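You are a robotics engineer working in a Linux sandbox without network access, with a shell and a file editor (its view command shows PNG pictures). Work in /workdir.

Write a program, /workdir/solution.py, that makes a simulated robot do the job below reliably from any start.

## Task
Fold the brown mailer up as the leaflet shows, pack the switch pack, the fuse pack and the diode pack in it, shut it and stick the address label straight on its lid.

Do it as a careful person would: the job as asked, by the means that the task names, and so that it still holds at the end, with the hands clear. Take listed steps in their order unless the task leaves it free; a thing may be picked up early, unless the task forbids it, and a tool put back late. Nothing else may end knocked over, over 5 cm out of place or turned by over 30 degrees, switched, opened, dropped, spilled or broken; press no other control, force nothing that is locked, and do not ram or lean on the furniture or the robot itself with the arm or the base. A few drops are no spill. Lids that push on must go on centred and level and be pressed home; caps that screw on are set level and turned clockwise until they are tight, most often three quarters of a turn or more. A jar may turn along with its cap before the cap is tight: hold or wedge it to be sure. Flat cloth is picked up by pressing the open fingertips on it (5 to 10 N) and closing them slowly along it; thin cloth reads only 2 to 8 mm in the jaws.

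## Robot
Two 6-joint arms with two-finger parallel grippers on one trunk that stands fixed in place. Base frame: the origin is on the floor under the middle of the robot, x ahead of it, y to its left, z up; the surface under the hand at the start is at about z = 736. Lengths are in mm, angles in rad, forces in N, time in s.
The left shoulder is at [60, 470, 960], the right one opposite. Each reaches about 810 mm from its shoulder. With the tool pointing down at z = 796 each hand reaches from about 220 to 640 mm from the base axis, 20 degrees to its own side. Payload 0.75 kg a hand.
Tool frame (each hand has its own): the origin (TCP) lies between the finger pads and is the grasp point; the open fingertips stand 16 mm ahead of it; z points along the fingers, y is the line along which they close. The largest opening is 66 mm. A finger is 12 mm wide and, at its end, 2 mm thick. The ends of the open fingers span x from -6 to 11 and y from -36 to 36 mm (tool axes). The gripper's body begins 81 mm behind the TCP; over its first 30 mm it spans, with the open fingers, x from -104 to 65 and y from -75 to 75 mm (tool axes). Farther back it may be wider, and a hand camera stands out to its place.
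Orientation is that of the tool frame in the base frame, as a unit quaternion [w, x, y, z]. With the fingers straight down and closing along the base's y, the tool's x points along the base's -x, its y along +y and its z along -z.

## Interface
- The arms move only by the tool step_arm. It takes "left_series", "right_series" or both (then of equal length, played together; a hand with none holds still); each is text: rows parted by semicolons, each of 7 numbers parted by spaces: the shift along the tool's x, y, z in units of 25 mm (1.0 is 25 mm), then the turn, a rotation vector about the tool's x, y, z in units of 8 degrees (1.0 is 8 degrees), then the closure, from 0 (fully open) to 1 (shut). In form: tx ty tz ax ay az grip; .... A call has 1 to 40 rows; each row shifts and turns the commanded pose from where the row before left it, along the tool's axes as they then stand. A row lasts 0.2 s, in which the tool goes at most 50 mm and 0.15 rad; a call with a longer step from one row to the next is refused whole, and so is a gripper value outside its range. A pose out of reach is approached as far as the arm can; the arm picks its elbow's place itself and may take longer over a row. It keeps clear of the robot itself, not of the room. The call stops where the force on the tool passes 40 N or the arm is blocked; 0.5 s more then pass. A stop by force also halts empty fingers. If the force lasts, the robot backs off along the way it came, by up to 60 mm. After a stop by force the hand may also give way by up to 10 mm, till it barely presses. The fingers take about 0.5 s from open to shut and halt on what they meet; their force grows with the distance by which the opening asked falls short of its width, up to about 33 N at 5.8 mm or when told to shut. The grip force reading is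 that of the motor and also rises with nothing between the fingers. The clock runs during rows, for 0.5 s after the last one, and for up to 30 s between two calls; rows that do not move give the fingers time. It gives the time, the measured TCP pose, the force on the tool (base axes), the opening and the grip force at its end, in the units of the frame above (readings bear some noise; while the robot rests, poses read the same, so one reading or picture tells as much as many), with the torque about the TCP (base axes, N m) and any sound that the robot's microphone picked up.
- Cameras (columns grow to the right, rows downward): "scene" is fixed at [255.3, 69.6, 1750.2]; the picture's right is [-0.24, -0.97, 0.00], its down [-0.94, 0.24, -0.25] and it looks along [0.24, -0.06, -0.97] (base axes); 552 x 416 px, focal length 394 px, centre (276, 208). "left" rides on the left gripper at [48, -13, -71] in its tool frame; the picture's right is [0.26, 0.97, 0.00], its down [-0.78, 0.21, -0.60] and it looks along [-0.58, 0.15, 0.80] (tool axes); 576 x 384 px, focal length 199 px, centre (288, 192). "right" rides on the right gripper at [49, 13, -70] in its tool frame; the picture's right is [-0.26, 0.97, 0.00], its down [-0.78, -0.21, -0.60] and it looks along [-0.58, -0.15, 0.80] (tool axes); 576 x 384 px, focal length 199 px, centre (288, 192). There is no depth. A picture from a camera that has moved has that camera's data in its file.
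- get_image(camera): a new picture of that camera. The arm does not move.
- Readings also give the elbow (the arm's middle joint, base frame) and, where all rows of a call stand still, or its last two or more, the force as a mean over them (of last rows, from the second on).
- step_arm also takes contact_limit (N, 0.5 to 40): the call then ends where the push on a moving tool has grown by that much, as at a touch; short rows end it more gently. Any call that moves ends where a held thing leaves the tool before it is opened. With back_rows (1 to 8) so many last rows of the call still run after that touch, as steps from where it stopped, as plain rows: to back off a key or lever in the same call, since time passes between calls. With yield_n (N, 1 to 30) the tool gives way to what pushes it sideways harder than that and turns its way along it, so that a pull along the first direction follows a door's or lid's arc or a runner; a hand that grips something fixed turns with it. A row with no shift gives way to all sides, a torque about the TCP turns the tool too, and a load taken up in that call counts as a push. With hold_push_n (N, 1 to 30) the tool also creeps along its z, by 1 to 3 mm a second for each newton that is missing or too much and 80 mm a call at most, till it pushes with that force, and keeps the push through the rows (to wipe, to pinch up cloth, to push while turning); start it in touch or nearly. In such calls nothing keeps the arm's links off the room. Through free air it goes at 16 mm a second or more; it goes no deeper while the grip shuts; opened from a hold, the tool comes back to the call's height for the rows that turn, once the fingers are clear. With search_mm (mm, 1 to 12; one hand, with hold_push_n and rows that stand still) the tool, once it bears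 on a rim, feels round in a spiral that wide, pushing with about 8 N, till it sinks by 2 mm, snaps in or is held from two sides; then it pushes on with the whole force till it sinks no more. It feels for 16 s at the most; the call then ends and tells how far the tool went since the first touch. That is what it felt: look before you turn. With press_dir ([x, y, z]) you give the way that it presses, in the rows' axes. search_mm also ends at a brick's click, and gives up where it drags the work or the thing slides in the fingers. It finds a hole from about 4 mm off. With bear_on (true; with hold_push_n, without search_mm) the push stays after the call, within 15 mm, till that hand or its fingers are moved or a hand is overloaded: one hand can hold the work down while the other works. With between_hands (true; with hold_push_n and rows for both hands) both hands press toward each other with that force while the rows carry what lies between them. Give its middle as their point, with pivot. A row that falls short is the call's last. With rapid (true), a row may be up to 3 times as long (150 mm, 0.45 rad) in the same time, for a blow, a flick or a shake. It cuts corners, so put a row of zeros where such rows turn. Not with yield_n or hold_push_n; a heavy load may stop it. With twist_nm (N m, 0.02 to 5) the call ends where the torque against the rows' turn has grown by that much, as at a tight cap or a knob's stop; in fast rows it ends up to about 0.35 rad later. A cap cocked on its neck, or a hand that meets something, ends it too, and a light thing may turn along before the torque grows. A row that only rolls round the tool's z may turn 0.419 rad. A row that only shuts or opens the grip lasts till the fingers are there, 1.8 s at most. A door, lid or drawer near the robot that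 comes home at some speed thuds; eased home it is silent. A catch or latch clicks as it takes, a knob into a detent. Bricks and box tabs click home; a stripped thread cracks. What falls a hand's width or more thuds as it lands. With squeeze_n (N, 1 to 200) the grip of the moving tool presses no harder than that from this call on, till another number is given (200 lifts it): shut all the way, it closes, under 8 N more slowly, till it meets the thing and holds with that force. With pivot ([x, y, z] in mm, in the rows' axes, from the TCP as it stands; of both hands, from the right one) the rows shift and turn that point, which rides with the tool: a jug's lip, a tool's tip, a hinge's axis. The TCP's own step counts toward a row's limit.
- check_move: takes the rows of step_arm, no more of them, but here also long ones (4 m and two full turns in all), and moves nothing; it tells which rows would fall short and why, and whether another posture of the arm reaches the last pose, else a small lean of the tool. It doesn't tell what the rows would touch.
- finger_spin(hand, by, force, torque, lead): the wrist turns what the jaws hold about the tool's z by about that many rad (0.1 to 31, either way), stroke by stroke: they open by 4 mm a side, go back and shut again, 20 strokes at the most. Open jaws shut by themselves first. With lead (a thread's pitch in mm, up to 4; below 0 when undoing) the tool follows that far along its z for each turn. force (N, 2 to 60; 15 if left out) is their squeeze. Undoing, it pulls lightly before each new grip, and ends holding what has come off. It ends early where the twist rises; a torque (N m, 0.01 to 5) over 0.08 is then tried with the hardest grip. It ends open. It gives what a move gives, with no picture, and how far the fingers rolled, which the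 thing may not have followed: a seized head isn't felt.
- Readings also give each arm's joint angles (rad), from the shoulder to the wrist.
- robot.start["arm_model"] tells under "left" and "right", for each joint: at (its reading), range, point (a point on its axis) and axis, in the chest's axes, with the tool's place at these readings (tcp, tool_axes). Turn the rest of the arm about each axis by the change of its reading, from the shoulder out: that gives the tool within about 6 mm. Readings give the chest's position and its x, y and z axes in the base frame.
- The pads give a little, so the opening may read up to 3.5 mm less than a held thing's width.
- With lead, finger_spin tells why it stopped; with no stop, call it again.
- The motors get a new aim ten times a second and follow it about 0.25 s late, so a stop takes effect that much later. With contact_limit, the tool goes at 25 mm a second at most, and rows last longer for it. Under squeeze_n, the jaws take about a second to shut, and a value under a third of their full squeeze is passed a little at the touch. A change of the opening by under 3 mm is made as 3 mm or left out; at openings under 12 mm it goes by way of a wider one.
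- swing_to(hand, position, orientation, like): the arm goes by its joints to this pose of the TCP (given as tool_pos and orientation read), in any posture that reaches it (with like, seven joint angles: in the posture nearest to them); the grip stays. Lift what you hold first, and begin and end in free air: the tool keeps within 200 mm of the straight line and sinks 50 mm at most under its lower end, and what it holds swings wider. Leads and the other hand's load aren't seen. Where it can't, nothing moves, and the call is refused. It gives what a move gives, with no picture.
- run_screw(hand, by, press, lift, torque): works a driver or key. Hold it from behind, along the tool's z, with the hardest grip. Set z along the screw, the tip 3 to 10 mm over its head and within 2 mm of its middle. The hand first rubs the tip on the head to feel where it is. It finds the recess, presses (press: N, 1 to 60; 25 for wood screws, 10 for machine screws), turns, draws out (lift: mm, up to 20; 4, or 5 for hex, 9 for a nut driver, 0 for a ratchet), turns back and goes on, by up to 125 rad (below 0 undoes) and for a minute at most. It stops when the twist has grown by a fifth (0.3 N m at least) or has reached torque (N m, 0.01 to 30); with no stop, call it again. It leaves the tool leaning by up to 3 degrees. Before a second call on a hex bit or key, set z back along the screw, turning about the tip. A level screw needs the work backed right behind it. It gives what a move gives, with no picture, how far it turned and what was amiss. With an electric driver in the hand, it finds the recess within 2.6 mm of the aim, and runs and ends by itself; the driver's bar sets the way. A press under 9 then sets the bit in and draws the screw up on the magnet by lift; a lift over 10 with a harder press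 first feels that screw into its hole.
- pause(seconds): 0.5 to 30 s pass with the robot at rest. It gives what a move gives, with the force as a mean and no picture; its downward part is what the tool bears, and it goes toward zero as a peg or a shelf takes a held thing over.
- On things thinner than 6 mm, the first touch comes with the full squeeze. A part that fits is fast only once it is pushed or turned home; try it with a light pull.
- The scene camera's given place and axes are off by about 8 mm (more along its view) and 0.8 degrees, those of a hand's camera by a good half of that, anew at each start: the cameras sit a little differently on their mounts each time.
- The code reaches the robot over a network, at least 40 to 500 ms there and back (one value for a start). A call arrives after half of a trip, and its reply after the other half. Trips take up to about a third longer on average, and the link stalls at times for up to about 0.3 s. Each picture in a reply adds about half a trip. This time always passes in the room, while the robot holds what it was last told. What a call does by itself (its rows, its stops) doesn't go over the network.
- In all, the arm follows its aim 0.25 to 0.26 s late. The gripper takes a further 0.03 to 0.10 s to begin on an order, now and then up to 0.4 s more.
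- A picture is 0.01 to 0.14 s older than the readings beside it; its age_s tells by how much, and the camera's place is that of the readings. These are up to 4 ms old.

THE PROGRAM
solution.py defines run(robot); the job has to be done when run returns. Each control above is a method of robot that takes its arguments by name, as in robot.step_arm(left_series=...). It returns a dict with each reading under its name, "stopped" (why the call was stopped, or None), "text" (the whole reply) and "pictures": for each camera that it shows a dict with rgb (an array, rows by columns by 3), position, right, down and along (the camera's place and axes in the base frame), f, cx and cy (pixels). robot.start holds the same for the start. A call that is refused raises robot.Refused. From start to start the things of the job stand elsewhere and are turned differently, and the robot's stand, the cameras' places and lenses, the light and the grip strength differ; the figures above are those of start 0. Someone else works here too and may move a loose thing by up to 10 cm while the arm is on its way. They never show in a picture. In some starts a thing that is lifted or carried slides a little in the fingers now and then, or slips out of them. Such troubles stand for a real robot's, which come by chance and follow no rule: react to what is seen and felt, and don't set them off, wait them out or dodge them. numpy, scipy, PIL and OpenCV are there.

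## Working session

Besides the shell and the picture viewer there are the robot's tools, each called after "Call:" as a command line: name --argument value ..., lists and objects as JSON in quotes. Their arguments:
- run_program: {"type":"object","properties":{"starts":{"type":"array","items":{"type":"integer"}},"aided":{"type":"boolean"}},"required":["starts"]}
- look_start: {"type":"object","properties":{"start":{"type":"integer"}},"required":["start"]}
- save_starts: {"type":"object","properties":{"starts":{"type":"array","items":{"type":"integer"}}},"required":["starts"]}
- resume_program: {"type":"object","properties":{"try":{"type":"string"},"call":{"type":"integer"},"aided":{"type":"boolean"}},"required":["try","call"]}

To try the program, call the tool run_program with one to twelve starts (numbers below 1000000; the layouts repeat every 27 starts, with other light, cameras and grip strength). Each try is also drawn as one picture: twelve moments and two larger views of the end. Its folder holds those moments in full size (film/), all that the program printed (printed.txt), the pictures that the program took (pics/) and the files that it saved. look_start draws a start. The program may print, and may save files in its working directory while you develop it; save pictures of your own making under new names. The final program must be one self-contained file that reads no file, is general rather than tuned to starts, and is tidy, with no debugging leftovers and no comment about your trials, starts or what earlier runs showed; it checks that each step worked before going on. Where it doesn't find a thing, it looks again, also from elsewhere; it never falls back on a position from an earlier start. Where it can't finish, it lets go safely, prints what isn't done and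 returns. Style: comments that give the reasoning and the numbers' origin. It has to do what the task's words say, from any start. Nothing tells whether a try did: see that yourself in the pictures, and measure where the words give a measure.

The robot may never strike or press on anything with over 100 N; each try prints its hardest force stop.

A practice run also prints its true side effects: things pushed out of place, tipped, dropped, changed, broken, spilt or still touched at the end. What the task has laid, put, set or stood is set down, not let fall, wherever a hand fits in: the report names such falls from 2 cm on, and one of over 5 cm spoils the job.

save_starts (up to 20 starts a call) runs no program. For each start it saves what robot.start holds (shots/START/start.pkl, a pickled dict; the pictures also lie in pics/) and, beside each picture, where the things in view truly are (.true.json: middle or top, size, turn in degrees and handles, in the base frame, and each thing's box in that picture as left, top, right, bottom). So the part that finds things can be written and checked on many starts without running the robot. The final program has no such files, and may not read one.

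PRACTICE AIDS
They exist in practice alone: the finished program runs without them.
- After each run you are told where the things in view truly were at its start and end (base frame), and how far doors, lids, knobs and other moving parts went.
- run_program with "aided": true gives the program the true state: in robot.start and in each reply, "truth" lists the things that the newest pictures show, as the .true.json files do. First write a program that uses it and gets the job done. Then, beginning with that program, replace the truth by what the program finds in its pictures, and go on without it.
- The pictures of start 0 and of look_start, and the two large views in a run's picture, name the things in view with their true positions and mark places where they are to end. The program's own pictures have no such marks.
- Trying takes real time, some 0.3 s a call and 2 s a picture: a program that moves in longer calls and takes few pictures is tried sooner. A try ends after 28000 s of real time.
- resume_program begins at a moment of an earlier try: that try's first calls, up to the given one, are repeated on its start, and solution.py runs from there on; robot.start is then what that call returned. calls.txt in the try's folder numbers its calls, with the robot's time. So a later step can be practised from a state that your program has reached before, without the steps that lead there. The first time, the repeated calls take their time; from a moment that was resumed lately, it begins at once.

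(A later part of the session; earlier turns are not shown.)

View /workdir/v/s.png

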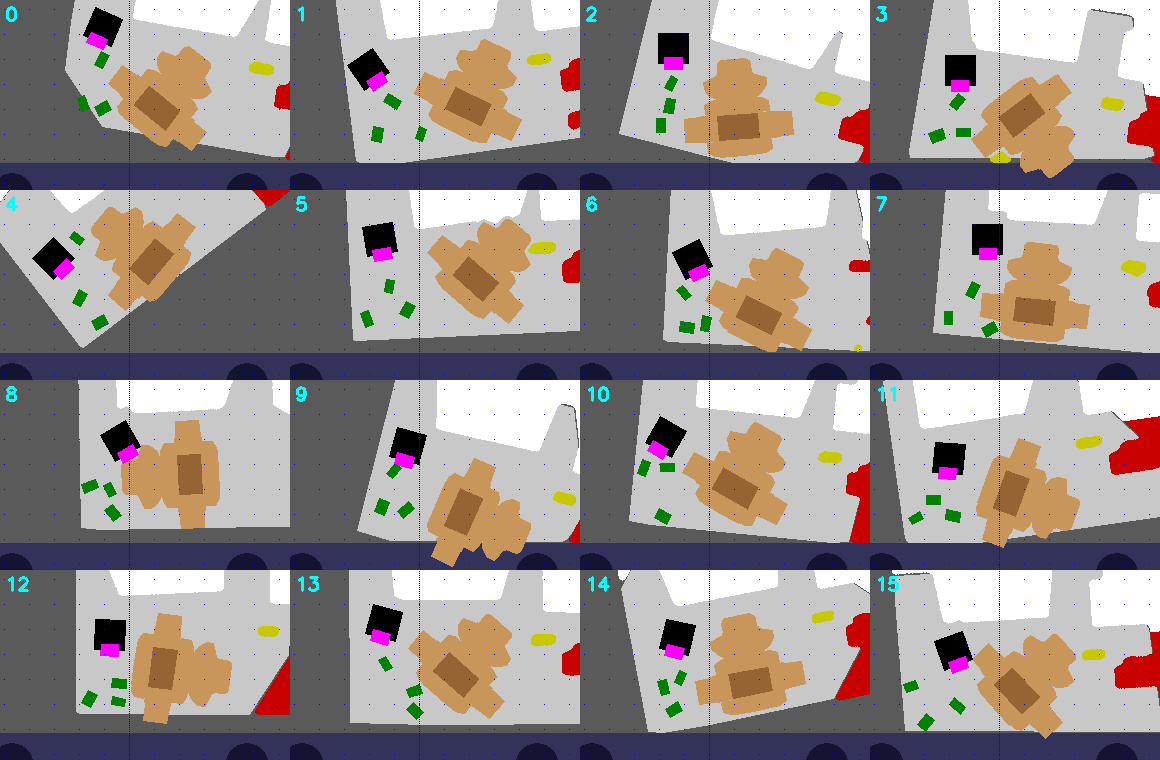

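```bash
cd /workdir && sed -n 75,177p src/20_mailer.py; python3 - <<'EOF'
exec(open('dev/ed.py').read())
sub('50',"""        cells, nearest = self.cells(balls), np.inf
        for distances, top in (self.layers[name] for name in layers or self.layers.keys() - {'all packs'}):
            nearest =""","""        plumb, nearest = self.cells(balls), np.inf
        # The leaflets lean back by 25 degrees; two thirds of that are counted on.
        slanted = self.cells(balls[..., :2] - 0.3 * (balls[..., 2:3] - self.table_z) * self.inward)
        for name in layers or self.layers.keys() - {'all packs'}:
            (distances, top), cells = self.layers[name], slanted if name == 'leaflets' else plumb
            nearest =""")
sub('70',"""for a in (120, 145)], 3 * Y - 20 * Z)""","""for a in (120, 145)], 3 * Y - 20 * Z, (32, 43, 54))""")
sub('45',"""    if all(-8 < angle < 112 for angle in angles.values()) and -1 < angles['bottom'] < min(angles['back wall'] + 3, 70):
        return mailer.bent(angles)
    return None""","""    # Only a flap that is off the table can have been bent backward.
    backward = ('ear', 'wing') if mailer.angles['back wall'] > 60 else ()
    if all((-50 if name.endswith(backward) else -8) < angle < 112 for name, angle in angles.items()):
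        if -1 < angles['bottom'] < min(angles['back wall'] + 3, 70):
            return mailer.bent(angles)
    return None""")
sub('45',"if mailer.angles[name] > 8 or","if abs(mailer.angles[name]) > 8 or")
EOF
awk '$1>=505 && $1<=640' runs/106_start46/log.txt | grep -v SAVED | cut -c1-170
```

```text
def carried_by(name):
    """The panel and all that hang on it."""
    return [name] + [n for child in NAMES if PANELS[child].parent == name for n in carried_by(child)]


def edge_samples(spacing=4.0):
    """Points along every panel's outline: their panel, place and outward normal."""
    rows = []
    for index, panel in enumerate(PANELS.values()):
        for a, b in zip(panel.outline, np.roll(panel.outline, -1, 0)):
            count = int(norm(b - a) / spacing)
            along = unit(b - a)
            rows += [[index, *(a + (b - a) * (k + 1) / (count + 1)), MID, along[1], -along[0], 0]
                     for k in range(count)]
    rows = np.array(rows)
    return rows[:, 0].astype(int), rows[:, 1:4], rows[:, 4:]


def panel_chart(scale=2, reach=280):
    """A function that tells which panel a point of the flat blank is on (-1: none)."""
    chart = np.zeros((2 * reach * scale,) * 2, np.uint8)
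    for index, panel in enumerate(PANELS.values()):
        cv2.fillPoly(chart, [np.rint((panel.outline + reach) * scale).astype(np.int32)], index + 1)

    def lookup(points):
        cell = np.clip(np.rint((points[..., :2] + reach) * scale), 0, len(chart) - 1).astype(int)
        return chart[cell[..., 1], cell[..., 0]].astype(int) - 1
    return lookup


def hull_sides(outline):
    """The outward normals of a convex hull's sides, and a point on each."""
    hull = cv2.convexHull(outline.astype(np.float32))[:, 0]
    hull = np.c_[hull, np.zeros(len(hull))]
    return unit(np.cross(np.roll(hull, -1, 0) - hull, Z)), hull


EDGE_PANEL, EDGE_POINT, EDGE_NORMAL = edge_samples()
panel_at = panel_chart()
# The hinge that an edge lies on (-1: none).  It bears the name of the later of its two panels.
EDGE_HINGE = np.array([max(own, beyond) if beyond >= 0 else -1
                       for own, beyond in zip(EDGE_PANEL, panel_at(EDGE_POINT + 0.8 * EDGE_NORMAL))])
PANEL_SIDES = {name: hull_sides(panel.outline) for name, panel in PANELS.items()}


class Mailer:
    """Where the mailer lies and how far each of its hinges is bent."""

    def __init__(self, pose=np.eye(4), angles=None):
        self.pose = pose
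        self.angles = {**dict.fromkeys(NAMES, 0.0), **(angles or {})}
        self.frame = {None: pose}
        for name, panel in PANELS.items():
            self.frame[name] = self.frame[panel.parent] @ turn(hinge_axis(name), self.angles[name], panel.hinge)
        self.frames = np.array([self.frame[name] for name in NAMES])

    def at(self, pose):
        return Mailer(pose, self.angles)

    def bent(self, angles):
        return Mailer(self.pose, {**self.angles, **dict(angles)})

    def slope(self, name):
        """The sum of the hinges' angles from the bottom out to this panel."""
        return self.angles[name] + self.slope(PANELS[name].parent) if name else 0.0

    def locked(self, side):
        """Whether this side's wall is rolled in all the way."""
        return self.slope(f'{side} inner wall') > 255

    @property
    def shut(self):
        return self.slope('lid') > 176

    def corners(self, name):
        outline = PANELS[name].outline
        return apply(self.frame[name], np.c_[outline, np.full(len(outline), MID)])

    def cast(self, eye, points):
        """For rays from the eye through the points: the first panel hit (-1: none)
        and how far behind the point that is."""
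        back = inverse(self.frames)
        start = apply(back, eye)[:, None]
        ray = (points - eye) @ self.frames[:, :3, :3]
        share = (MID - start[..., 2]) / np.where(abs(ray[..., 2]) < 1e-9, 1e-9, ray[..., 2])
        hit = panel_at(start + share[..., None] * ray) == np.arange(len(NAMES))[:, None]
        share = np.where(hit & (share > 0), share, np.inf)
        first = share.min(0)
        return np.where(first < np.inf, share.argmin(0), -1), (first - 1) * norm(points - eye)

    def distance(self, points, names=NAMES):
        """From each point to the nearest of these panels; it comes out a little short off their corners."""
        flat = np.ascontiguousarray(points.reshape(-1, 3).T, np.float32)
        nearest = np.full(flat.shape[1], np.inf, np.float32)
        for name in names:
            normals, corners = PANEL_SIDES[name]
            normals = rotate(self.frame[name], np.vstack([Z, normals]))
            offsets = dot(normals, apply(self.frame[name], np.vstack([MID * Z, corners])))
            beyond = np.float32(normals) @ flat - np.float32(offsets)[:, None]
            nearest = np.minimum(nearest, np.maximum(abs(beyond[0]) - MID, 0) ** 2 + beyond[1:].max(0, initial=0) ** 2)
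        return np.sqrt(nearest).reshape(points.shape[:-1])
513 871s look 2 fit624 (383.1,-168.8)/-89.3 F80 B72 RBe87 RFe88 Ro2 Rt51 | 
513 871s FOLD 485 R front ear @489 > RFe88
516 884s look 1 fit416 (385.3,-169.1)/-89.1 F80 B72 RBe87 RFe88 Ro2 Rt51 | 
521 905s tow R@[-55,-94,2] az-90 el0 r90 f0(340.0,-80.0)/110.0
523 905s look 1 fit312 (336.8,-81.9)/110.4 F80 B72 RBe87 RFe88 Ro2 Rt51 | 
527 914s look 2 fit550 (338.0,-80.8)/110.4 F80 B72 RBe87 RFe88 Ro2 Rt51 | 
527 914s engage L@[146,-28,0] az-8 el0 r270 f0 R@[-50,-94,2] az-90 el0 r270 f0
533 921s look 1 fit349 (334.7,-79.3)/110.7 F86 B72 RBe87 RFe88 Ro2 Rt51 | 
546 943s look 2 fit667 (342.0,-86.2)/110.9 F81 B72 RBe90 RFe88 Ro2 Rt71 | 
546 943s FOLD 513 set R side up t @527 > Rt68
546 943s SETBACK it has not worked.
548 954s look 0 fit235 (341.5,-84.9)/110.9 F81 B72 RBe90 RFe88 Ro2 Rt71 | 
553 964s look 2 fit685 (341.8,-86.0)/110.8 F81 B72 lid2 tuck-2 RBe89 RFe88 Ro4 Rt68 | 
557 975s look 2 fit524 (342.1,-86.5)/110.9 F81 B72 lid2 tuck-2 RBe89 RFe88 Ro4 Rt68 | 
557 975s engage L@[146,-28,0] az-8 el0 r270 f0 R@[-50,-94,2] az-90 el0 r270 f0
563 982s look 1 fit269 (341.8,-87.0)/110.8 F86 B72 lid2 tuck-2 RBe89 RFe88 Ro4 Rt68 | 
568 990s STOP row 8 (left hand): the force on the too
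570 992s FOLD 553 set R side up @557 > Rt102
570 992s SETBACK a move was cut short 
574 1005s look 0 fit209 (345.9,-116.1)/106.6 F86 B72 lid2 tuck-2 RBe89 RFe88 Ro4 Rt68 | F+9 d12/-0
579 1015s look 2 fit551 (351.3,-113.8)/106.7 F77 B72 tuck-2 RBe88 RFe86 Ro9 Rt64 | 
579 1015s recover ERR574[F+9 d12/-0]
584 1034s look 2 fit450 (352.0,-113.1)/106.7 F77 B72 tuck-2 RBe88 RFe86 Ro9 Rt64 | 
584 1034s engage L@[146,-28,0] az-4 el0 r270 f0 R@[-50,-94,2] az-90 el0 r270 f0
591 1042s look 1 fit210 (346.2,-115.2)/106.7 F86 B72 tuck-2 RBe88 RFe86 Ro9 Rt64 | 
596 1050s STOP row 7 (left hand): the force on the too
598 1052s FOLD 579 set R side up @584 > Ro12 Rt79 tip13
598 1052s SETBACK a move was cut short 
602 1063s look 0 fit205 (357.9,-135.0)/105.6 F86 B72 tuck-2 RBe88 RFe86 Ro9 Rt64 | F+9 d12/-0
607 1073s look 2 fit695 (363.1,-133.0)/105.7 F77 B72 RBe90 RFe85 Ro5 Rt69 | 
607 1073s recover ERR602[F+9 d12/-0]
611 1086s look 2 fit541 (363.4,-132.7)/106.0 F77 B72 RBe90 RFe85 Ro5 Rt69 | 
611 1086s engage L@[146,-28,0] az-4 el0 r270 f0 R@[-50,-94,2] az-90 el0 r270 f0
618 1094s look 1 fit265 (358.2,-133.8)/106.2 F86 B72 RBe90 RFe85 Ro5 Rt69 | 
622 1102s STOP row 8 (left hand): the force on the too
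624 1103s FOLD 607 set R side up @611 > Ro35
624 1103s SETBACK a move was cut short 
629 1119s look 0 fit183 (370.2,-150.8)/105.6 F86 B72 RBe90 RFe85 Ro5 Rt69 | F+13 Ro-9 d14/-0
634 1128s look 2 fit559 (377.4,-149.6)/105.4 F73 B71 RBe90 RFe85 Ro12 Rt71 | 
634 1128s recover ERR629[F+13 Ro-9 d14/-0]
638 1139s look 2 fit434 (378.6,-150.2)/105.5 F73 B71 RBe90 RFe85 Ro12 Rt71 | 
638 1139s engage L@[146,-28,0] az-0 el0 r270 f0 R@[-50,-94,2] az-90 el0 r270 f0
```

```bash
cd /workdir && cat dev/tr4.py | head -30; cat src/35_arms.py
```

```text
"""tr4.py run first last : both fingertips in the TRUE mailer frame (yaw only), forces, widths, changed angles"""
import sys,pickle; sys.path.insert(0,'/workdir'); from solution import *
h=open(f'/workdir/runs/{sys.argv[1]}/log.pkl','rb'); a,b=map(int,sys.argv[2:4]); old={}
while True:
    try: e=pickle.load(h)
    except EOFError: break
    if not a<=e['n']<=b or e['call']=='get_image': continue
    m,A=e['true']; P=e['mailer'][0]; T=lying(*m['centre'][:2],P[2,3],m['yaw']); o=[]
    for n in ('left','right'):
        sent,q,sense,push,zero,trim,foot,mount=e['cmd'][n]
        rep=pose_of(Rotation.from_quat(np.roll(e[n+'_orientation'],-1)).as_matrix(),e[n+'_tool_pos'])
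        tool=foot@forward(SHOULDER[n],backward(SHOULDER[n],rep)+zero); want=foot@forward(SHOULDER[n],q)
        I=lambda v:','.join('%d'%round(x) for x in v)
        if norm(apply(inverse(P)@tool,TIP))<300: o.append(f"{n[0]} {I(apply(inverse(P)@tool,TIP))} e{I(rotate(inverse(P),apply(tool,TIP)-apply(want,TIP)))} f{I(rotate(inverse(P),e[n+'_wrist_force']))} w{e[n+'_gripper_width']:.0f}")
    D=inverse(P)@T
    print(e['n'],f"M{I(D[:2,3])},{m['centre'][2]-P[2,3]:.0f}/{yaw_of(D):.0f}/{m['tilt']:.0f}",*o,*[f'{SHORT[k]}{v:.0f}' for k,v in A.items() if old and abs(v-old[k])>1.5]); old=A
# ---------------------------------------------------------------------------
# Driving the arms
# ---------------------------------------------------------------------------

# The servos are springs (N m per rad): to push, a joint is sent past its place.
STIFFNESS = np.array([170.0, 250.0, 230.0, 70.0, 150.0, 25.0])
# The weights of upper arm, forearm and hand: the joint that carries each, its place along the link, and N.
WEIGHTS = (1, 200, 7.8), (2, 170, 7.4), (5, 80, 8.8)
# A joint sags under its load, and friction, which grows with the load, leaves it short of its command.
SAG = np.array([2, 3, 2, 2, 2, 2]) / 1000  # rad per N m
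FRICTION = np.array([2.5, 2, 2, 2.5, 4.5, 2.5]) / 1000  # rad
LOAD_FRICTION = np.array([1.9, 2.1, 1.4, 1.9, 1.9, 1.9]) / 1000  # rad per N m
MOTOR_LOW = np.array([-3.0, -1.7, 0.1, -3.04, 0.15, -3.04])
MOTOR_HIGH = np.array([3.0, 1.405, 2.88, 3.04, 2.19, 3.04])
ROW_SECONDS, ROW_SHIFT, ROW_TURN, CALL_ROWS = 0.2, 49.0, 0.147, 40
NO_PUSH = np.zeros(3)

# One step of a path: joints, opening of the fingers, force that the tip exerts.
Row = namedtuple('Row', 'q gap push')
# What a hand carries, how it holds it, and how wide that is between the fingers.
Load = namedtuple('Load', 'name grip width origin')
FULL_SQUEEZE = 200
# With these joints a hand hangs high, near its shoulder, where it hides no part of the work from the scene camera.
PARKED = {name: np.array([swing, -0.09, 1.78, 0.0, 1.45, 0.0]) for name, swing in (('left', 0.0), ('right', -0.6))}


class Arm:
    """One arm.  Its joint angles are the true ones: the readings plus their calibrated errors."""

    def __init__(self, name, reply):
        self.name, self.shoulder, self.reply = name, SHOULDER[name], reply
        self.nominal_mount = inverse(self.reported()) @ camera_pose(reply['pictures'][name])
        self.set_errors(np.zeros(18))
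        self.sent = self.reported()
        self.habits = np.zeros((2, 6))  # this arm's own extra sag and friction, as shares of the usual friction
        self.load = None
        self.restart()

    @property
    def parked(self):
        return PARKED[self.name], OPEN

    def set_errors(self, errors):
        """Errors of the joints' zeros, of the camera's mount and of the arm's foot, six each."""
        self.zero = errors[:6]
        self.mount = self.nominal_mount @ nudge(errors[6:12])
        self.foot = self.usual_foot = shift(self.shoulder) @ nudge(errors[12:]) @ shift(-self.shoulder)

    def restart(self):
        """Go on from the measured pose."""
        self.q, self.sense, self.trim, self.push = self.joints(), np.zeros(6), np.zeros(6), NO_PUSH
        self.gap = float(np.clip(self.reading('gripper_width'), 0, OPEN))

    def reading(self, key):
        return np.array(self.reply[f'{self.name}_{key}'], float)

    def reported(self):
        axes = Rotation.from_quat(np.roll(self.reading('orientation'), -1))
        return pose_of(axes.as_matrix(), self.reading('tool_pos'))

    def joints(self):
        return backward(self.shoulder, self.reported()) + self.zero

    def tool(self, q=None):
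        """The tool's true pose, at the measured joints unless others are given."""
        return self.foot @ forward(self.shoulder, self.joints() if q is None else q)

    def solve(self, tool):
        return backward(self.shoulder, inverse(self.foot) @ tool)

    def balls(self, q, gap, which=slice(None)):
        frames = link_frames(self.shoulder, q)
        return np.concatenate([moved_balls(self.foot @ frames[-1], hand_balls(gap)[which]),
                               moved_balls(self.foot @ frames[2], FOREARM_BALLS)], -2)

    def torques(self, link, point, force):
        """What a force at this point of a link (6: the tool) does to the joints, in N m."""
        frames = np.array(link_frames(self.shoulder, self.q))
        moments = np.cross(apply(frames[link], point) - frames[:6, :3, 3], force) / 1000
        return dot(rotate(frames[:6], JOINT_AXES), moments) * (np.arange(6) <= link)

    def command(self, row):
        """The pose to ask for so that the arm ends up at the row's joints with the row's push."""
        self.sense = np.clip(self.sense + (row.q - self.q) / 0.001, -1, 1)
        self.q, self.gap, self.push = row
        load = sum(self.torques(link, place * Z, -weight * Z) for link, place, weight in WEIGHTS)
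        effort = self.torques(6, TIP, row.push)
        # Pressing down takes the arm's weight off the joints, and with it most of their friction.
        self.friction, rubbing = (FRICTION + LOAD_FRICTION * abs(net) for net in (load, load - effort))
        lead = (self.friction * self.habits[0] - SAG * load + rubbing * self.sense * (1 + self.habits[1])
                + effort / STIFFNESS + self.trim)
        return forward(self.shoulder, np.clip(row.q - self.zero + lead, MOTOR_LOW, MOTOR_HIGH))

    def learn(self):
        """After a long move through free air: adapt to how far it missed."""
        miss = np.clip((self.q - self.joints()) / self.friction, -1, 1)
        self.habits += 0.1 * np.array([miss, miss * self.sense])


class Path:
    """Rows for one arm, built up from where it was last sent."""

    def __init__(self, arm):
        self.arm, self.rows = arm, []
        self.last = Row(arm.q, arm.gap, arm.push)

    def through(self, joints, gap=None, push=None):
        """Opening and push change evenly on the way."""
        first = self.last
        gap, push = first.gap if gap is None else gap, first.push if push is None else np.asarray(push)
        for k, q in enumerate(joints, 1):
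            share = k / len(joints)
            self.last = Row(q, first.gap + (gap - first.gap) * share, first.push + (push - first.push) * share)
            self.rows.append(self.last)
        return self

    def line(self, tool, speed=100.0, point=TIP, gap=None, push=None):
        start = self.arm.tool(self.last.q)
        rows = max(norm(apply(tool, point) - apply(start, point)) / (speed * ROW_SECONDS),
                   norm(twist_of(inverse(start) @ tool)[:3]) / 0.1)
        joints = self.arm.solve(between(start, tool, np.linspace(0, 1, int(rows) + 2)[1:], point))
        if joint_margin(joints).min() < -0.06 or abs(np.diff([self.last.q, *joints], axis=0)).max() > 0.6:
            raise Setback(f'the {self.arm.name} arm cannot follow a line')
        return self.through(joints, gap, push)

    def by(self, offset, speed=100.0, **changes):
        return self.line(shift(offset) @ self.arm.tool(self.last.q), speed, **changes)

    def wait(self, seconds=ROW_SECONDS, **changes):
        return self.through([self.last.q] * round(seconds / ROW_SECONDS), **changes)


def joint_line(a, b):
    """Joints from a (left out) to b, in steps of at most 35 mm and 0.13 rad of the tool."""
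    tools = forward(np.zeros(3), np.linspace(a, b, 13))
    steps = twist_of(inverse(tools[:-1]) @ tools[1:])
    rows = 12 * max(norm(steps[:, :3]).max() / 0.13, norm(steps[:, 3:]).max() / 35)
    return np.linspace(a, b, int(max(rows, abs(b - a).max() / 0.2)) + 2)[1:]


class Rig:
    """The robot's two arms and three cameras."""

    def __init__(self, robot):
        self.robot = robot
        self.left, self.right = self.arms = [Arm(name, robot.start) for name in SHOULDER]
        self.scene_pose = camera_pose(robot.start['pictures']['scene'])
        self.table_colours = {}
        self.table_z = 736.0  # from the robot's description; calibration replaces it
        self.clicks, self.squeeze = 0, FULL_SQUEEZE
        self.resynchronise()

    def other(self, arm):
        return self.right if arm is self.left else self.left

    def take(self, reply):
        for arm in self.arms:
            arm.reply = reply
        self.clicks += 'click' in reply.get('heard', '')

    def move(self, *paths):
        """Play the paths of one or both arms together."""
        paths = [path for path in paths if path.rows]
        if not paths:
            return
        for path in paths:
            joints, gaps, _ = map(np.array, zip(*path.rows))
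            tools = path.arm.tool(joints)
            if (apply(tools, TIP)[:, 2] - abs(tools[:, 2, 1]) * gaps / 2).min() < self.table_z - 6:
                raise Setback('a move would have led into the table')
        # The last row is given twice, so that the arm is at rest when it is read.
        count, rows = max(len(path.rows) for path in paths) + 1, {path.arm: path.rows for path in paths}
        self.play([[(arm.command(rows[arm][:k + 1][-1]) if arm in rows else arm.sent, arm.gap) for arm in self.arms]
                   for k in range(count)])
        for arm in self.arms:
            # The pads give, so the opening may read 3.5 mm less than the load's width.
            if arm.load and arm.reading('gripper_width') < arm.load.width - 5:
                name, arm.load, self.squeeze = arm.load.name, None, FULL_SQUEEZE
                raise Setback(f'the {name} is not in the hand')

    def play(self, commands):
        """Send commands, each a pose and an opening for either arm, as rows that are short enough."""
        while commands:
            series, sources = ([], []), []
            while commands and len(sources) < CALL_ROWS:
                sources.append(commands)
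                steps = np.array([twist_of(inverse(arm.sent) @ pose) for arm, (pose, _) in zip(self.arms, commands[0])])
                parts = int(max(norm(steps[:, :3]).max() / ROW_TURN, norm(steps[:, 3:]).max() / ROW_SHIFT)) + 1
                for arm, step, (_, gap), rows in zip(self.arms, steps / parts, commands[0], series):
                    numbers = (*step[3:] / 25, *np.degrees(step[:3]) / 8, np.clip(1 - gap / OPEN, 0, 1))
                    rows.append(' '.join(f'{number:.6f}' for number in numbers))
                    arm.sent = arm.sent @ nudge(step)
                commands = commands[1:] if parts == 1 else commands
            reply = self.robot.step_arm(left_series=';'.join(series[0]), right_series=';'.join(series[1]),
                                        squeeze_n=self.squeeze)
            self.take(reply)
            if reply['stopped'] or 'out of reach' in reply['text']:
                self.resynchronise()
                # Card that brushes both fingers counts as a thing held and lost; the move can go on from there.
                brushed = re.search(r'row (\d+).*held thing left', reply['stopped'] or '')
                if not brushed:
                    for arm in self.arms:
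                        arm.restart()
                    raise Setback(f"a move was cut short ({str(reply['stopped'] or 'out of reach')[:60]})")
                commands = sources[:int(brushed[1])][-1]

    def resynchronise(self):
        """Rows are relative, so the commanded pose has to be known.  A swing to where the tool is sets it."""
        for arm in self.arms:
            arm.sent = arm.reported()
            try:
                self.take(self.robot.swing_to(
                    hand=arm.name, position=arm.sent[:3, 3].tolist(), like=arm.reading('joint angles').tolist(),
                    orientation=np.roll(Rotation.from_matrix(arm.sent[:3, :3]).as_quat(), 1).tolist()))
            except self.robot.Refused:
                pass

    def pause(self, seconds):
        self.take(self.robot.pause(seconds=seconds))

    def settle(self, *arms, within=0.8):
        """In free air: correct what friction has left of the last move."""
        for _ in range(6):
            paths = []
            for arm in arms:
                goal, now = arm.q, arm.joints()
                if norm(apply(arm.tool(now), TIP) - apply(arm.tool(goal), TIP)) > within:
                    # Joints within a count of their encoders are left alone.  About half of an error is chance.
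                    off = (goal - now) * (abs(goal - now) > [0.0012, 0.0012, 0.0015, 0.004, 0.003, 0.01])
                    arm.q, arm.trim = goal - off, np.clip(arm.trim + off / 2, -0.02, 0.02)
                    paths.append(Path(arm).through([goal]))
            if not paths:
                return
            self.move(*paths)

    def view(self, arm=None):
        """A new picture from an arm's camera, or from the scene camera."""
        name = arm.name if arm else 'scene'
        picture = self.robot.get_image(camera=name)['pictures'][name]
        if name not in self.table_colours:
            self.table_colours[name] = table_colour(picture)
        return View(picture, arm.tool() @ arm.mount if arm else self.scene_pose, self.table_colours[name])
```

```bash
cd /workdir && python3 build.py dev/aid.py dev/x_job.py && python3 dev/tr4.py 106_start46 528 543; python3 dev/tr4.py 106_start46 564 568;  python3 dev/tr4.py 106_start46 640 660; for d in runs/10[36]*; do grep -e engage -e FOLD $d/log.txt | grep -B1 -e 'set R side' -e 'roll L side' | grep -v '^--' | cut -d' ' -f4- | paste - - | sed "s/^/${d:5} /; s/ el0//g; s/ f0//g" | cut -c1-170; done | grep '@\['
```

```text
528 M-1,-7,2/-0/0 l 211,-24,34 e1,-1,0 f-1,1,3 w17 r -51,-69,89 e-1,-2,2 f-7,20,-1 w32
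529 M-1,-7,2/-0/0 l 211,-24,34 e1,-1,0 f-2,0,3 w17 r -50,-59,44 e0,0,1 f2,-2,4 w32
530 M-1,-3,2/1/0 l 211,-24,34 e1,-1,0 f-1,0,3 w17 r -50,-50,34 e0,4,-10 f6,-17,0 w2 F85
531 M-1,-3,2/1/0 l 211,-24,34 e1,-1,0 f0,-1,5 w17 r -50,-51,34 e0,3,0 f3,-9,14 w2
534 M-1,-15,19/-1/19 l 209,-28,33 e1,-1,0 f-1,-1,3 w17 r -51,-59,68 e2,-2,6 f-1,3,-7 w2 F68 tip19
535 M-1,-15,19/-1/19 l 210,-26,33 e-1,-2,0 f-8,-4,-9 w17 r -51,-59,68 e2,-2,6 f-2,3,-7 w2
536 M-1,-15,19/-1/19 l 201,-25,13 e1,-3,-1 f5,2,6 w17 r -51,-59,68 e2,-2,6 f-2,3,-6 w2
537 M-1,-15,19/-1/19 l 199,-22,14 e-1,0,0 f1,-1,-5 w17 r -51,-59,68 e2,-2,6 f-1,4,-7 w2
538 M-13,-16,21/0/14 l 125,-22,26 e1,0,0 f10,3,8 w48 r -58,-61,69 e-5,-5,7 f-1,-5,-5 w2 F74 Ro9 Rt129 Ri8 tip14
539 M-10,-10,2/0/0 l 125,-22,26 e1,0,0 f10,3,6 w48 r -58,-58,34 e-6,-1,0 f-4,-3,8 w2 F86 Ro2 Rt120 tip0
540 M-10,-10,2/0/0 l 142,-35,79 e0,-1,2 f-10,-3,-7 w44 r -59,-58,34 e-6,-1,0 f-5,-2,9 w2 Rt71 Ri2
541 M-10,-10,2/0/0 l 142,-35,79 e0,-1,2 f-9,-3,-8 w44 r -59,-62,84 e0,-2,5 f1,-2,-6 w32 F81
542 M-10,-10,2/0/0 l 142,-35,79 e0,-1,2 f-10,-3,-9 w44 r 91,-29,190 e0,-1,6 f0,0,-6 w66
543 M-10,-10,2/0/0 r 91,-29,190 e0,-1,7 f-1,1,-6 w66 Rt68
564 M1,-12,18/0/18 l 215,-25,33 e3,0,-1 f8,2,4 w17 r -49,-57,75 e1,-2,4 f0,1,-7 w2
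565 M1,-12,18/0/18 l 214,-25,32 e4,-1,-1 f7,2,7 w17 r -49,-57,75 e1,-2,4 f-2,3,-7 w2
566 M1,-12,18/0/18 l 204,-23,12 e3,-1,-2 f7,1,8 w17 r -49,-57,75 e1,-2,4 f-1,2,-8 w2
567 M1,-12,18/0/18 l 201,-23,13 e1,-1,0 f8,3,5 w17 r -49,-57,75 e1,-2,4 f-1,2,-7 w2
568 M-16,-14,19/0/13 l 144,-24,21 e20,-2,-6 f-9,-2,-4 w47 r -59,-61,75 e-10,-6,4 f2,-7,1 w2 F75 Ro9 Rt107 Ri4 tip13
640 M0,-6,2/1/0 l 213,-21,30 e1,0,-2 f8,5,4 w17 r -51,-63,43 e-1,1,1 f1,-6,5 w32
641 M3,1,2/-0/0 l 213,-21,30 e1,0,-2 f8,5,4 w17 r -48,-47,35 e2,7,-9 f6,-16,0 w2 F84
642 M3,1,2/-0/0 l 213,-21,30 e1,0,-2 f8,4,4 w17 r -48,-48,34 e2,6,-1 f0,-3,12 w2
645 M3,-17,20/-0/19 l 211,-27,32 e1,0,-2 f8,5,5 w17 r -48,-61,69 e3,0,6 f1,3,-8 w2 F68 tip19
646 M3,-17,20/-0/19 l 210,-24,34 e-1,-2,1 f-9,-5,-8 w17 r -48,-61,69 e3,0,6 f0,2,-8 w2
647 M3,-17,20/-0/19 l 202,-24,11 e2,-2,-2 f7,3,7 w17 r -49,-61,69 e3,0,6 f0,3,-7 w2
648 M3,-17,20/-0/19 l 199,-21,15 e-1,1,1 f1,0,-5 w17 r -49,-61,69 e3,0,6 f-1,2,-8 w2
649 M-13,-18,21/-0/12 l 124,-21,27 e0,1,1 f14,3,7 w48 r -57,-64,69 e-6,-3,6 f-5,0,-7 w2 F77 Ro54 tip0
650 M-4,-10,2/1/0 l 124,-20,25 e0,2,-2 f10,3,4 w48 r -53,-59,35 e-2,2,0 f0,-11,10 w2 F86 Ro59
651 M-4,-10,2/1/0 l 142,-27,80 e-1,1,2 f-11,-4,-7 w42 r -53,-59,35 e-2,2,0 f0,-11,11 w2 Ro38
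652 M-4,-10,2/1/0 l 142,-27,80 e-1,1,2 f-12,-4,-8 w42 r -53,-62,86 e0,-2,7 f0,3,-7 w32 F81
653 M-4,-10,2/1/0 l 142,-27,80 e-1,1,2 f-11,-4,-8 w42 r 37,-34,180 e-2,-1,6 f0,3,-8 w66
654 M-4,-10,2/1/0 l 225,-37,152 e0,-1,3 f0,2,-6 w66 r 37,-34,180 e-2,-1,6 f0,2,-7 w66
658 M0,-6,2/0/0 r -65,-62,85 e-2,3,-1 f0,2,4 w32
103_start1 R@[146,-24,0] az8 r270 L@[-50,-94,2] az-115 r90	338 set R side up @342 > Ro39 Rt71
103_start1 R@[-146,20,0] az-152 r90 L@[35,-94,2] az-65 r90	474 roll L side in ERR478[Li+21] @478 > Lo82 Li6
103_start1 R@[-146,20,0] az-152 r90 L@[35,-94,2] az-65 r90	506 roll L side in t @520 click531 > Lo90 Lt81 Li99
103_start2 R@[146,-4,0] az4 r270 L@[-35,-94,2] az-102 r90	272 set R side up @276 > Ro36 Rt70
103_start2 R@[-146,16,0] az-156 r90 L@[35,-94,2] az-65 r90	405 roll L side in ERR409[Li+20] @409 > Lo45 Lt30
103_start2 R@[-146,24,0] az-152 r90 L@[35,-94,2] az-65 r90	439 roll L side in t @452 click463 ERR470[LBe+18] > Lo90 Lt82 Li97
103_start4 R@[146,0,0] az-28 r270 L@[-35,-94,2] az-115 r90	349 set R side up @353 > Ro38
103_start4 R@[-146,-24,0] az180 r90 L@[35,-94,2] az-65 r90	519 roll L side in t t @544 click559 ERR566[LBe+8 LFe+11] > LFe89 Lo90 Lt84 Li96
103_start5 L@[146,-28,0] az-24 r270 R@[-50,-94,2] az-90 r270	368 set R side up @372 > Ro38 Rt71
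103_start5 R@[-146,16,0] az-156 r90 L@[35,-94,2] az-65 r90	566 roll L side in @570 click583 ERR590[LFe+9] > Lo90 Lt82 Li97
103_start7 R@[146,-28,0] az12 r270 L@[-35,-94,2] az-115 r270	329 set R side up @333 > Ro35 Rt60
103_start7 R@[-146,24,0] az-152 r90 L@[35,-94,2] az-65 r90	445 roll L side in @449 click461 ERR468[Li-10] > LFe89 Lo90 Lt84 Li96
106_start32 R@[146,-24,0] az12 r270 L@[-50,-94,2] az-102 r270	373 set R side up @377 > Ro34
106_start32 R@[-146,-4,0] az-168 r90 L@[35,-94,2] az-65 r90	546 roll L side in @550 click571 > Lo90 Lt82 Li97
106_start33 R@[146,-20,0] az8 r270 L@[-35,-94,2] az-115 r270	344 set R side up @348 > Ro38 Rt70
106_start33 R@[-146,20,0] az-152 r90 L@[35,-94,2] az-65 r90	466 roll L side in ERR470[Li+22] @470 > Lo42 Lt37 Li18
106_start33 R@[-146,24,0] az-152 r90 L@[35,-94,2] az-65 r90	500 roll L side in @504 click514 ERR521[LBe+10 LFe+8] > Rt85 Ri94 Lo90 Lt80 Li99
106_start36 R@[146,16,0] az8 r270 L@[-35,-94,2] az-115 r270	405 set R side up @410 > Ro34 Rt72
106_start37 L@[146,-24,0] az4 r270 R@[-50,-94,2] az-90 r270	275 set R side up @279 > Ro39 Rt71
106_start37 R@[-146,16,0] az-156 r90 L@[35,-94,2] az-65 r90	394 roll L side in @398 click410 > LFe89 Lo90 Lt83 Li96
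106_start38 R@[146,-28,0] az12 r270 L@[-50,-94,2] az-102 r90	336 set R side up @340 > Ro38 Rt70
106_start38 R@[-146,16,0] az-156 r90 L@[35,-94,2] az-65 r90	465 roll L side in @469 click484 > Rt89 Ri90 Lo90 Lt82 Li97
106_start42 R@[146,24,0] az-12 r270 L@[-50,-94,2] az-90 r90	364 set R side up @368 > Ro34 Rt61
106_start42 R@[-146,-24,0] az180 r90 L@[35,-94,2] az-65 r90	509 roll L side in @513 click527 > LBe89 Lo90 Lt82 Li98
106_start46 L@[146,-28,0] az-8 r270 R@[-50,-94,2] az-90 r270	513 set R side up t @527 > Rt68
106_start46 L@[146,-28,0] az-8 r270 R@[-50,-94,2] az-90 r270	553 set R side up @557 > Rt102
106_start46 L@[146,-28,0] az-4 r270 R@[-50,-94,2] az-90 r270	579 set R side up @584 > Ro12 Rt79 tip13
106_start46 L@[146,-28,0] az-4 r270 R@[-50,-94,2] az-90 r270	607 set R side up @611 > Ro35
106_start46 L@[146,-28,0] az-0 r270 R@[-50,-94,2] az-90 r270	634 set R side up @638 > F81 Ro37
106_start46 R@[-146,16,0] az-156 r90 L@[35,-94,2] az-65 r90	757 roll L side in @761 click773 ERR780[Li-8] > LBe90 LFe89 Lo90 Lt81 Li98
106_start47 R@[146,-24,0] az12 r270 L@[-35,-94,2] az-115 r270	498 set R side up @502 > Ro38 Rt73
106_start47 R@[-146,24,0] az-152 r90 L@[35,-94,2] az-65 r90	625 roll L side in @629 click642 > LBe89 Lo90 Lt83 Li96
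106_start48 R@[146,-16,0] az8 r270 L@[-50,-94,2] az-115 r90	334 set R side up @338 > Ro37 Rt71
106_start48 R@[-146,20,0] az-152 r90 L@[20,-94,2] az-53 r90	456 roll L side in @460 click472 ERR479[Li-16] > Lo90 Lt81 Li99
```

```bash
cd /workdir && python3 dev/tr4.py 106_start33 470 490; grep ' look ' runs/106_start33/log.txt | awk '$1>=425 && $1<=500' | cut -c1-190; python3 dev/tr4.py 103_start2 410 428; python3 dev/tr4.py 103_start1 479 495
```

```text
471 M1,-1,2/0/0 l 52,-50,85 e0,1,0 f14,4,2 w32 r -206,-30,31 e0,2,-2 f6,20,5 w18
472 M1,-1,2/0/0 l 33,-50,45 e-2,1,1 f14,3,3 w32 r -206,-30,31 e0,2,-2 f5,20,5 w18
473 M1,-1,2/0/0 l 34,-50,46 e-1,1,2 f-16,-4,-5 w32 r -206,-30,31 e0,2,-1 f5,20,5 w18
474 M4,0,5/0/4 l 37,-53,46 e2,1,2 f13,4,11 w2 r -207,-30,31 e0,2,-1 f4,20,5 w18 Lt31
475 M4,0,5/0/4 l 37,-53,46 e2,1,0 f12,3,4 w2 r -207,-30,31 e0,2,-1 f4,20,5 w18
478 M1,1,31/1/3 l 35,-52,72 e0,0,-2 f1,1,-8 w2 r -207,-34,31 e0,2,-1 f4,21,5 w18 Lo-9 Lt25
479 M1,1,32/1/3 l 35,-52,73 e0,-1,-1 f0,0,-7 w2 r -209,-27,35 e1,2,2 f-4,-20,-8 w18 Lo-7 Lt23
480 M1,1,31/1/3 l 35,-52,73 e0,-1,-1 f2,1,-7 w2 r -201,-21,13 e-1,1,-1 f-2,-5,3 w18 Lo-12 Lt13
481 M1,1,32/1/3 l 35,-52,74 e0,-1,0 f0,0,-7 w2 r -125,-22,29 e-2,0,2 f-2,-12,-3 w48 Lo-2 Lt33 Li-2
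482 M0,0,5/1/4 l 34,-53,46 e-1,-2,0 f-1,-1,13 w2 r -125,-22,28 e-1,0,2 f0,-11,-3 w48 Lo11
483 M4,5,4/-3/2 l 34,-52,45 e-1,0,0 f-5,-2,13 w2 r -100,16,24 e-17,36,-68 f-16,24,17 w43 F88 LFe89 Lo54 Lt74 Li23
484 M3,3,5/-1/4 l 34,-52,46 e-1,-1,0 f-3,-1,4 w2 r -82,-9,74 e1,11,-18 f1,-6,1 w30 F90 LBe88 Lo78 Lt25 Li15
485 M3,2,5/-1/4 l 34,-52,46 e-1,-1,0 f3,1,7 w2 r -82,-9,74 e0,11,-18 f1,-6,1 w30
486 M3,2,5/-1/4 l 34,-52,46 e-1,0,0 f3,1,7 w2 r -82,-9,73 e0,11,-19 f-1,1,4 w30
487 M2,3,5/-1/3 l 34,-52,46 e-1,-1,0 f-11,-3,9 w2 r -84,-21,92 e-1,-1,0 f-7,22,0 w30 Lo65 Lt37 Li18
488 M19,7,1/5/0 l 41,-53,93 e-2,0,4 f-15,-3,-4 w32 r -84,-21,92 e-1,-1,0 f-6,22,0 w30 LBe86 Lo49
489 M20,7,1/5/0 l 56,-91,247 e1,1,3 f-15,-6,-1 w66 r -84,-21,92 e-1,-1,0 f-7,21,0 w30
490 M20,8,1/5/0 l 56,-91,247 e1,1,3 f-14,-6,-1 w66 r -91,-20,191 e-1,0,2 f2,-18,0 w66 Lo42
425 849s look 2 fit443 (340.1,-94.2)/112.0 F90 B90 RBe90 RFe90 Ro90 Rt90 Ri90 LBe77 | 
432 858s look 1 fit-23 (339.0,-93.1)/111.7 F85 B90 RBe90 RFe90 Ro90 Rt90 Ri90 LBe77 | 
444 883s look 2 fit538 (343.7,-94.4)/112.3 F90 B90 lid-2 RBe90 RFe90 Ro90 Rt90 Ri90 LBe77 Lt54 | 
448 893s look 2 fit412 (344.1,-94.2)/112.1 F90 B90 lid-2 RBe90 RFe90 Ro90 Rt90 Ri90 LBe77 Lt54 | 
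454 901s look 1 fit332 (343.5,-94.3)/112.1 F91 B90 lid-2 RBe90 RFe90 Ro90 Rt90 Ri90 LBe77 Lt54 | 
466 926s look 2 fit725 (343.4,-93.2)/112.2 F90 B90 RBe90 RFe90 Ro90 Rt90 Ri90 LBe80 LFe91 Lt54 | 
470 934s look 2 fit311 (343.7,-95.2)/111.6 F90 B90 RBe90 RFe90 Ro90 Rt90 Ri90 LBe80 LFe91 Lt54 | Li+22
477 944s look 1 fit-105 (345.1,-93.7)/110.0 F86 B90 RBe90 RFe90 Ro90 Rt90 Ri90 LBe80 LFe91 Lt54 | Li+24
493 980s look 2 fit666 (331.4,-78.9)/114.6 F90 B90 lid-2 RBe90 RFe90 Ro90 Rt90 Ri90 LBe89 LFe94 Lo40 Lt56 | 
495 992s look 0 fit161 (330.4,-79.3)/114.6 F90 B90 lid-2 RBe90 RFe90 Ro90 Rt90 Ri90 LBe89 LFe94 Lo40 Lt56 | 
500 1001s look 2 fit624 (331.2,-79.0)/114.7 F90 B90 RBe90 RFe90 Ro90 Rt90 Ri90 LBe92 LFe94 Lo40 Lt56 | 
410 M-2,-3,1/1/0 l 53,-51,85 e1,1,-1 f8,7,2 w32 r -208,-34,32 e1,1,-1 f1,-3,4 w18
411 M-2,-3,1/1/0 l 35,-51,44 e0,1,0 f8,4,5 w32 r -208,-34,32 e1,1,-1 f1,-3,3 w18
412 M0,-1,5/1/4 l 37,-52,42 e2,2,-1 f3,2,9 w2 r -208,-34,32 e1,1,-1 f2,-3,4 w18
413 M0,-1,5/1/5 l 37,-53,42 e2,2,0 f5,4,11 w2 r -208,-34,32 e1,1,-1 f2,-3,3 w18
416 M-3,-3,31/1/4 l 34,-54,69 e2,0,-2 f0,1,-9 w2 r -210,-38,32 e1,1,-1 f1,-3,3 w18 Lo-8 Lt27
417 M-3,-3,32/1/4 l 34,-54,70 e1,0,-1 f0,0,-8 w2 r -210,-29,34 e0,-1,1 f2,-15,-7 w18 Lo-6 Lt24
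418 M-3,-3,32/1/4 l 34,-54,69 e2,0,-1 f-1,1,-8 w2 r -201,-23,12 e-1,-1,-1 f0,-4,4 w18 Lo-12 Lt15
419 M-3,-4,33/1/4 l 34,-54,71 e1,0,1 f-2,-1,-7 w2 r -126,-22,25 e-2,0,-1 f-6,12,6 w48 Lo-5 Lt42 Li-0
420 M-4,-4,5/1/4 l 32,-55,42 e0,-1,0 f-2,-2,12 w2 r -125,-21,24 e-1,1,-2 f-5,12,4 w48 Lo9 Lt44
421 M-2,-2,3/-1/1 l 33,-54,42 e0,0,0 f-3,-2,13 w2 r -85,12,34 e-3,31,-61 f-16,18,21 w41 F88 LBe88 LFe87 Lo73 Lt62 Li10
422 M-3,-3,5/-0/4 l 33,-55,42 e1,-1,0 f6,4,3 w2 r -80,-8,72 e2,10,-23 f7,-11,1 w28 F90 Lo83 Lt30 Li0
423 M-3,-3,5/-0/3 l 33,-55,42 e1,0,0 f2,1,7 w2 r -80,-8,71 e2,10,-24 f7,-12,2 w28
424 M-3,-3,4/-0/3 l 33,-55,42 e1,0,0 f1,1,6 w2 r -81,-8,69 e2,11,-25 f-3,2,5 w28
425 M-3,-3,4/-0/3 l 33,-55,42 e1,-1,0 f-1,-3,10 w2 r -82,-18,93 e0,0,-2 f-15,20,0 w28 Lo75
426 M34,5,1/6/0 l 42,-55,86 e1,1,1 f-11,-7,-6 w32 r -83,-19,93 e0,0,-2 f-15,20,0 w28 LBe86 LFe85 Lo51
427 M34,5,1/6/0 l 79,-58,196 e2,1,-1 f-10,-6,-2 w66 r -83,-19,93 e0,0,-2 f-15,21,0 w28
428 M35,3,1/8/0 l 79,-58,196 e2,1,-1 f-10,-6,-3 w66 r -99,-79,137 e1,0,2 f11,-22,0 w66 Lo45
479 M-1,3,1/0/0 l 52,-52,85 e0,-1,0 f13,6,1 w34 r -209,-32,34 e0,2,0 f3,12,4 w17
480 M-1,3,1/0/0 l 37,-51,43 e2,0,-1 f15,7,3 w34 r -209,-32,34 e0,2,0 f3,12,5 w17
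481 M-1,3,1/0/0 l 34,-52,44 e-1,-1,0 f17,8,3 w34 r -209,-32,34 e0,2,0 f2,12,5 w17
482 M0,5,4/-1/3 l 35,-52,43 e0,2,-1 f13,6,8 w2 r -209,-32,34 e0,2,0 f2,14,4 w17
483 M0,5,4/-1/3 l 35,-53,43 e0,2,0 f2,3,10 w2 r -209,-32,34 e0,2,0 f2,12,4 w17
486 M-3,1,29/1/4 l 32,-57,67 e1,0,-4 f-1,0,-8 w2 r -212,-36,33 e0,2,0 f3,13,5 w17 Lo-7 Lt28
487 M-3,1,29/-0/4 l 32,-57,68 e0,0,-3 f0,0,-8 w2 r -208,-30,36 e1,-1,3 f-2,-14,-8 w17 Lo-6
488 M-2,0,29/-0/4 l 32,-57,68 e1,0,-3 f0,1,-7 w2 r -199,-22,16 e1,0,3 f-2,-6,4 w17 Lo-11 Lt21
489 M-2,0,29/-0/4 l 32,-57,68 e1,0,-3 f0,1,-8 w2 r -199,-20,15 e1,2,1 f1,9,6 w17 Lt19
490 M-2,0,29/-0/4 l 32,-57,68 e1,0,-3 f-1,0,-7 w2 r -199,-21,14 e1,1,1 f3,11,6 w17
491 M-2,0,30/-0/3 l 32,-57,68 e1,-1,-2 f-1,0,-7 w2 r -124,-22,26 e0,0,0 f-1,10,6 w48 Lo-2 Lt36
492 M-3,2,5/-0/4 l 32,-57,42 e0,0,0 f7,4,12 w2 r -124,-22,26 e0,0,0 f-1,11,4 w48 Lo10
493 M1,6,3/-4/1 l 32,-54,43 e0,2,0 f7,3,4 w2 r -68,16,42 e14,35,-49 f0,-4,6 w42 F87 LBe89 Lo83 Lt48 Li6
494 M1,6,3/-4/1 l 32,-54,43 e0,2,0 f2,0,8 w2 r -68,16,42 e14,35,-49 f1,-4,4 w42
495 M1,6,3/-4/2 l 32,-54,43 e0,2,0 f3,0,8 w2 r -69,15,43 e13,35,-49 f-2,2,8 w42
```

```bash
cd /workdir/dev && cat > rt.py <<'EOF'
"""rt.py run/state: the routes of the next approach, in the mailer's frame"""
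from t_pick import *
b=bench(sys.argv[1]); step=b.steps_left()[0]; t=step.task(b.shape); cost,parts=cast_task(b.room,b.rig.arms,t,b.mailer.pose); print(step.name,*map(wstr,parts))
def move(s,*paths):
    for p in paths:
        print(p.arm.name,[(*apply(inverse(b.mailer.pose)@p.arm.tool(r.q),TIP).round().astype(int).tolist(),round(r.gap),round(float((b.mailer.distance(p.arm.balls(r.q,r.gap)[:,:3])-p.arm.balls(r.q,r.gap)[:,3]).min()))) for r in p.rows[-14:]],len(p.rows))
    raise SystemExit
Rig.move=move
b.approach(parts)
EOF
for s in 106_start33/state_466 103_start2/state_405 103_start1/state_474 106_start37/state_394 106_start38/state_465; do python3 rt.py $s; done; python3 tr4.py 106_start33 455 470
```

```text
roll the left side in R@[-146,20,0] az-152 el0 r90 f0 L@[35,-94,2] az-65 el0 r90 f0
left [(51, -62, 137, 55, 58), (51, -61, 132, 53, 54), (51, -60, 127, 51, 50), (51, -59, 122, 49, 46), (52, -59, 118, 47, 43), (52, -58, 113, 45, 40), (52, -57, 109, 43, 37), (52, -56, 105, 41, 34), (52, -55, 101, 40, 32), (52, -54, 97, 38, 30), (52, -53, 93, 36, 28), (52, -52, 89, 34, 27), (52, -52, 85, 32, 25), (52, -52, 85, 32, 25)] 19
right [(-148, -19, 116, 58, 48), (-159, -25, 99, 50, 31), (-171, -28, 83, 42, 15), (-183, -30, 66, 34, 10), (-196, -31, 49, 26, 0), (-210, -29, 33, 18, 17), (-210, -29, 33, 18, 17)] 7
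roll the left side in R@[-146,16,0] az-156 el0 r90 f0 L@[35,-94,2] az-65 el0 r90 f0
left [(-19, -51, 221, 60, 62), (-7, -53, 191, 55, 54), (6, -54, 163, 49, 40), (20, -54, 136, 43, 34), (35, -53, 110, 38, 31), (52, -52, 85, 32, 25), (52, -52, 85, 32, 25)] 7
right [(-150, -60, 123, 62, 61), (-156, -58, 113, 57, 48), (-162, -55, 103, 53, 35), (-169, -52, 94, 49, 25), (-175, -49, 84, 44, 17), (-181, -46, 75, 40, 13), (-187, -43, 66, 35, 15), (-193, -39, 58, 31, 5), (-199, -36, 49, 27, 0), (-204, -32, 41, 22, 10), (-210, -28, 33, 18, 20), (-210, -28, 33, 18, 20)] 12
roll the left side in R@[-146,20,0] az-152 el0 r90 f0 L@[35,-94,2] az-65 el0 r90 f0
left [(61, -49, 140, 47, 45), (60, -49, 136, 45, 42), (59, -49, 131, 44, 40), (58, -49, 127, 43, 39), (57, -50, 122, 42, 40), (56, -50, 118, 40, 42), (55, -50, 113, 39, 40), (55, -50, 109, 38, 37), (54, -50, 104, 37, 34), (53, -51, 99, 36, 32), (53, -51, 95, 34, 29), (52, -51, 90, 33, 28), (52, -52, 85, 32, 25), (52, -52, 85, 32, 25)] 29
right [(-165, -62, 92, 43, 37), (-169, -59, 87, 41, 29), (-173, -57, 82, 39, 22), (-176, -54, 77, 37, 16), (-180, -52, 72, 35, 13), (-184, -49, 66, 33, 11), (-187, -46, 61, 31, 11), (-191, -44, 57, 28, 9), (-195, -41, 52, 26, 3), (-199, -38, 47, 24, 1), (-202, -35, 42, 22, 6), (-206, -32, 37, 20, 11), (-210, -29, 33, 18, 17), (-210, -29, 33, 18, 17)] 24
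roll the left side in R@[-146,16,0] az-156 el0 r90 f0 L@[35,-94,2] az-65 el0 r90 f0
left [(-4, -62, 139, 58, 56), (11, -60, 120, 49, 46), (30, -56, 102, 40, 38), (52, -52, 85, 32, 25), (52, -52, 85, 32, 25)] 5
right [(-180, -19, 119, 58, 51), (-185, -22, 102, 50, 37), (-191, -24, 85, 42, 27), (-197, -26, 68, 34, 16), (-204, -28, 50, 26, 5), (-210, -28, 33, 18, 19), (-210, -28, 33, 18, 19)] 7
roll the left side in R@[-146,16,0] az-156 el0 r90 f0 L@[35,-94,2] az-65 el0 r90 f0
left [(-5, -90, 184, 59, 91), (7, -81, 157, 52, 70), (21, -71, 131, 46, 55), (36, -62, 107, 39, 41), (52, -52, 85, 32, 25), (52, -52, 85, 32, 25)] 6
right [(-174, -11, 140, 61, 71), (-177, -15, 130, 56, 62), (-181, -18, 118, 52, 51), (-185, -21, 107, 47, 41), (-189, -24, 95, 42, 33), (-193, -26, 83, 37, 26), (-197, -27, 71, 32, 22), (-202, -28, 58, 28, 11), (-206, -28, 46, 23, 8), (-210, -28, 33, 18, 18), (-210, -28, 33, 18, 18)] 11
455 M1,-1,1/-0/0 l 45,-52,44 e0,0,0 f-10,-3,9 w2 r -124,-88,90 e-1,0,2 f1,-24,-3 w0
456 M1,-1,1/-0/0 l 45,-52,44 e0,0,0 f-11,-2,9 w2 r -112,-64,36 e-3,2,-3 f0,-5,4 w0
457 M1,-1,1/-0/0 l 45,-52,44 e0,0,0 f-11,-3,10 w2 r -111,-66,38 e-2,0,0 f-1,10,2 w0
458 M1,-1,2/-0/0 l 45,-52,44 e0,0,0 f-9,-2,10 w2 r -112,-50,42 e-2,-2,3 f1,-20,-5 w0 LFe14
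459 M1,-1,2/-0/0 l 45,-52,44 e0,0,0 f-9,-3,9 w2 r -59,-11,44 e47,14,-33 f4,-16,-5 w0 LFe134
460 M1,-1,1/-0/0 l 45,-52,44 e0,0,0 f-10,-3,9 w2 r -104,-26,80 e2,-2,3 f1,2,-8 w0 LFe92
461 M1,-1,1/-0/0 l 51,-50,87 e-2,1,0 f-15,-2,-5 w32 r -104,-26,80 e2,-2,3 f1,1,-8 w0
462 M1,-1,1/-0/0 l 49,-70,172 e-2,0,2 f0,1,-6 w66 r -104,-26,80 e2,-2,3 f0,1,-8 w0
463 M1,-1,1/-0/0 l 49,-70,172 e-2,0,3 f1,0,-6 w66 r -138,-11,133 e-1,2,0 f2,-14,-3 w66
467 M-1,0,2/-0/0 l 51,-51,85 e-1,0,-1 f3,0,2 w32 r -209,-27,31 e1,2,-2 f6,20,5 w18 Lt33 Li-2
```

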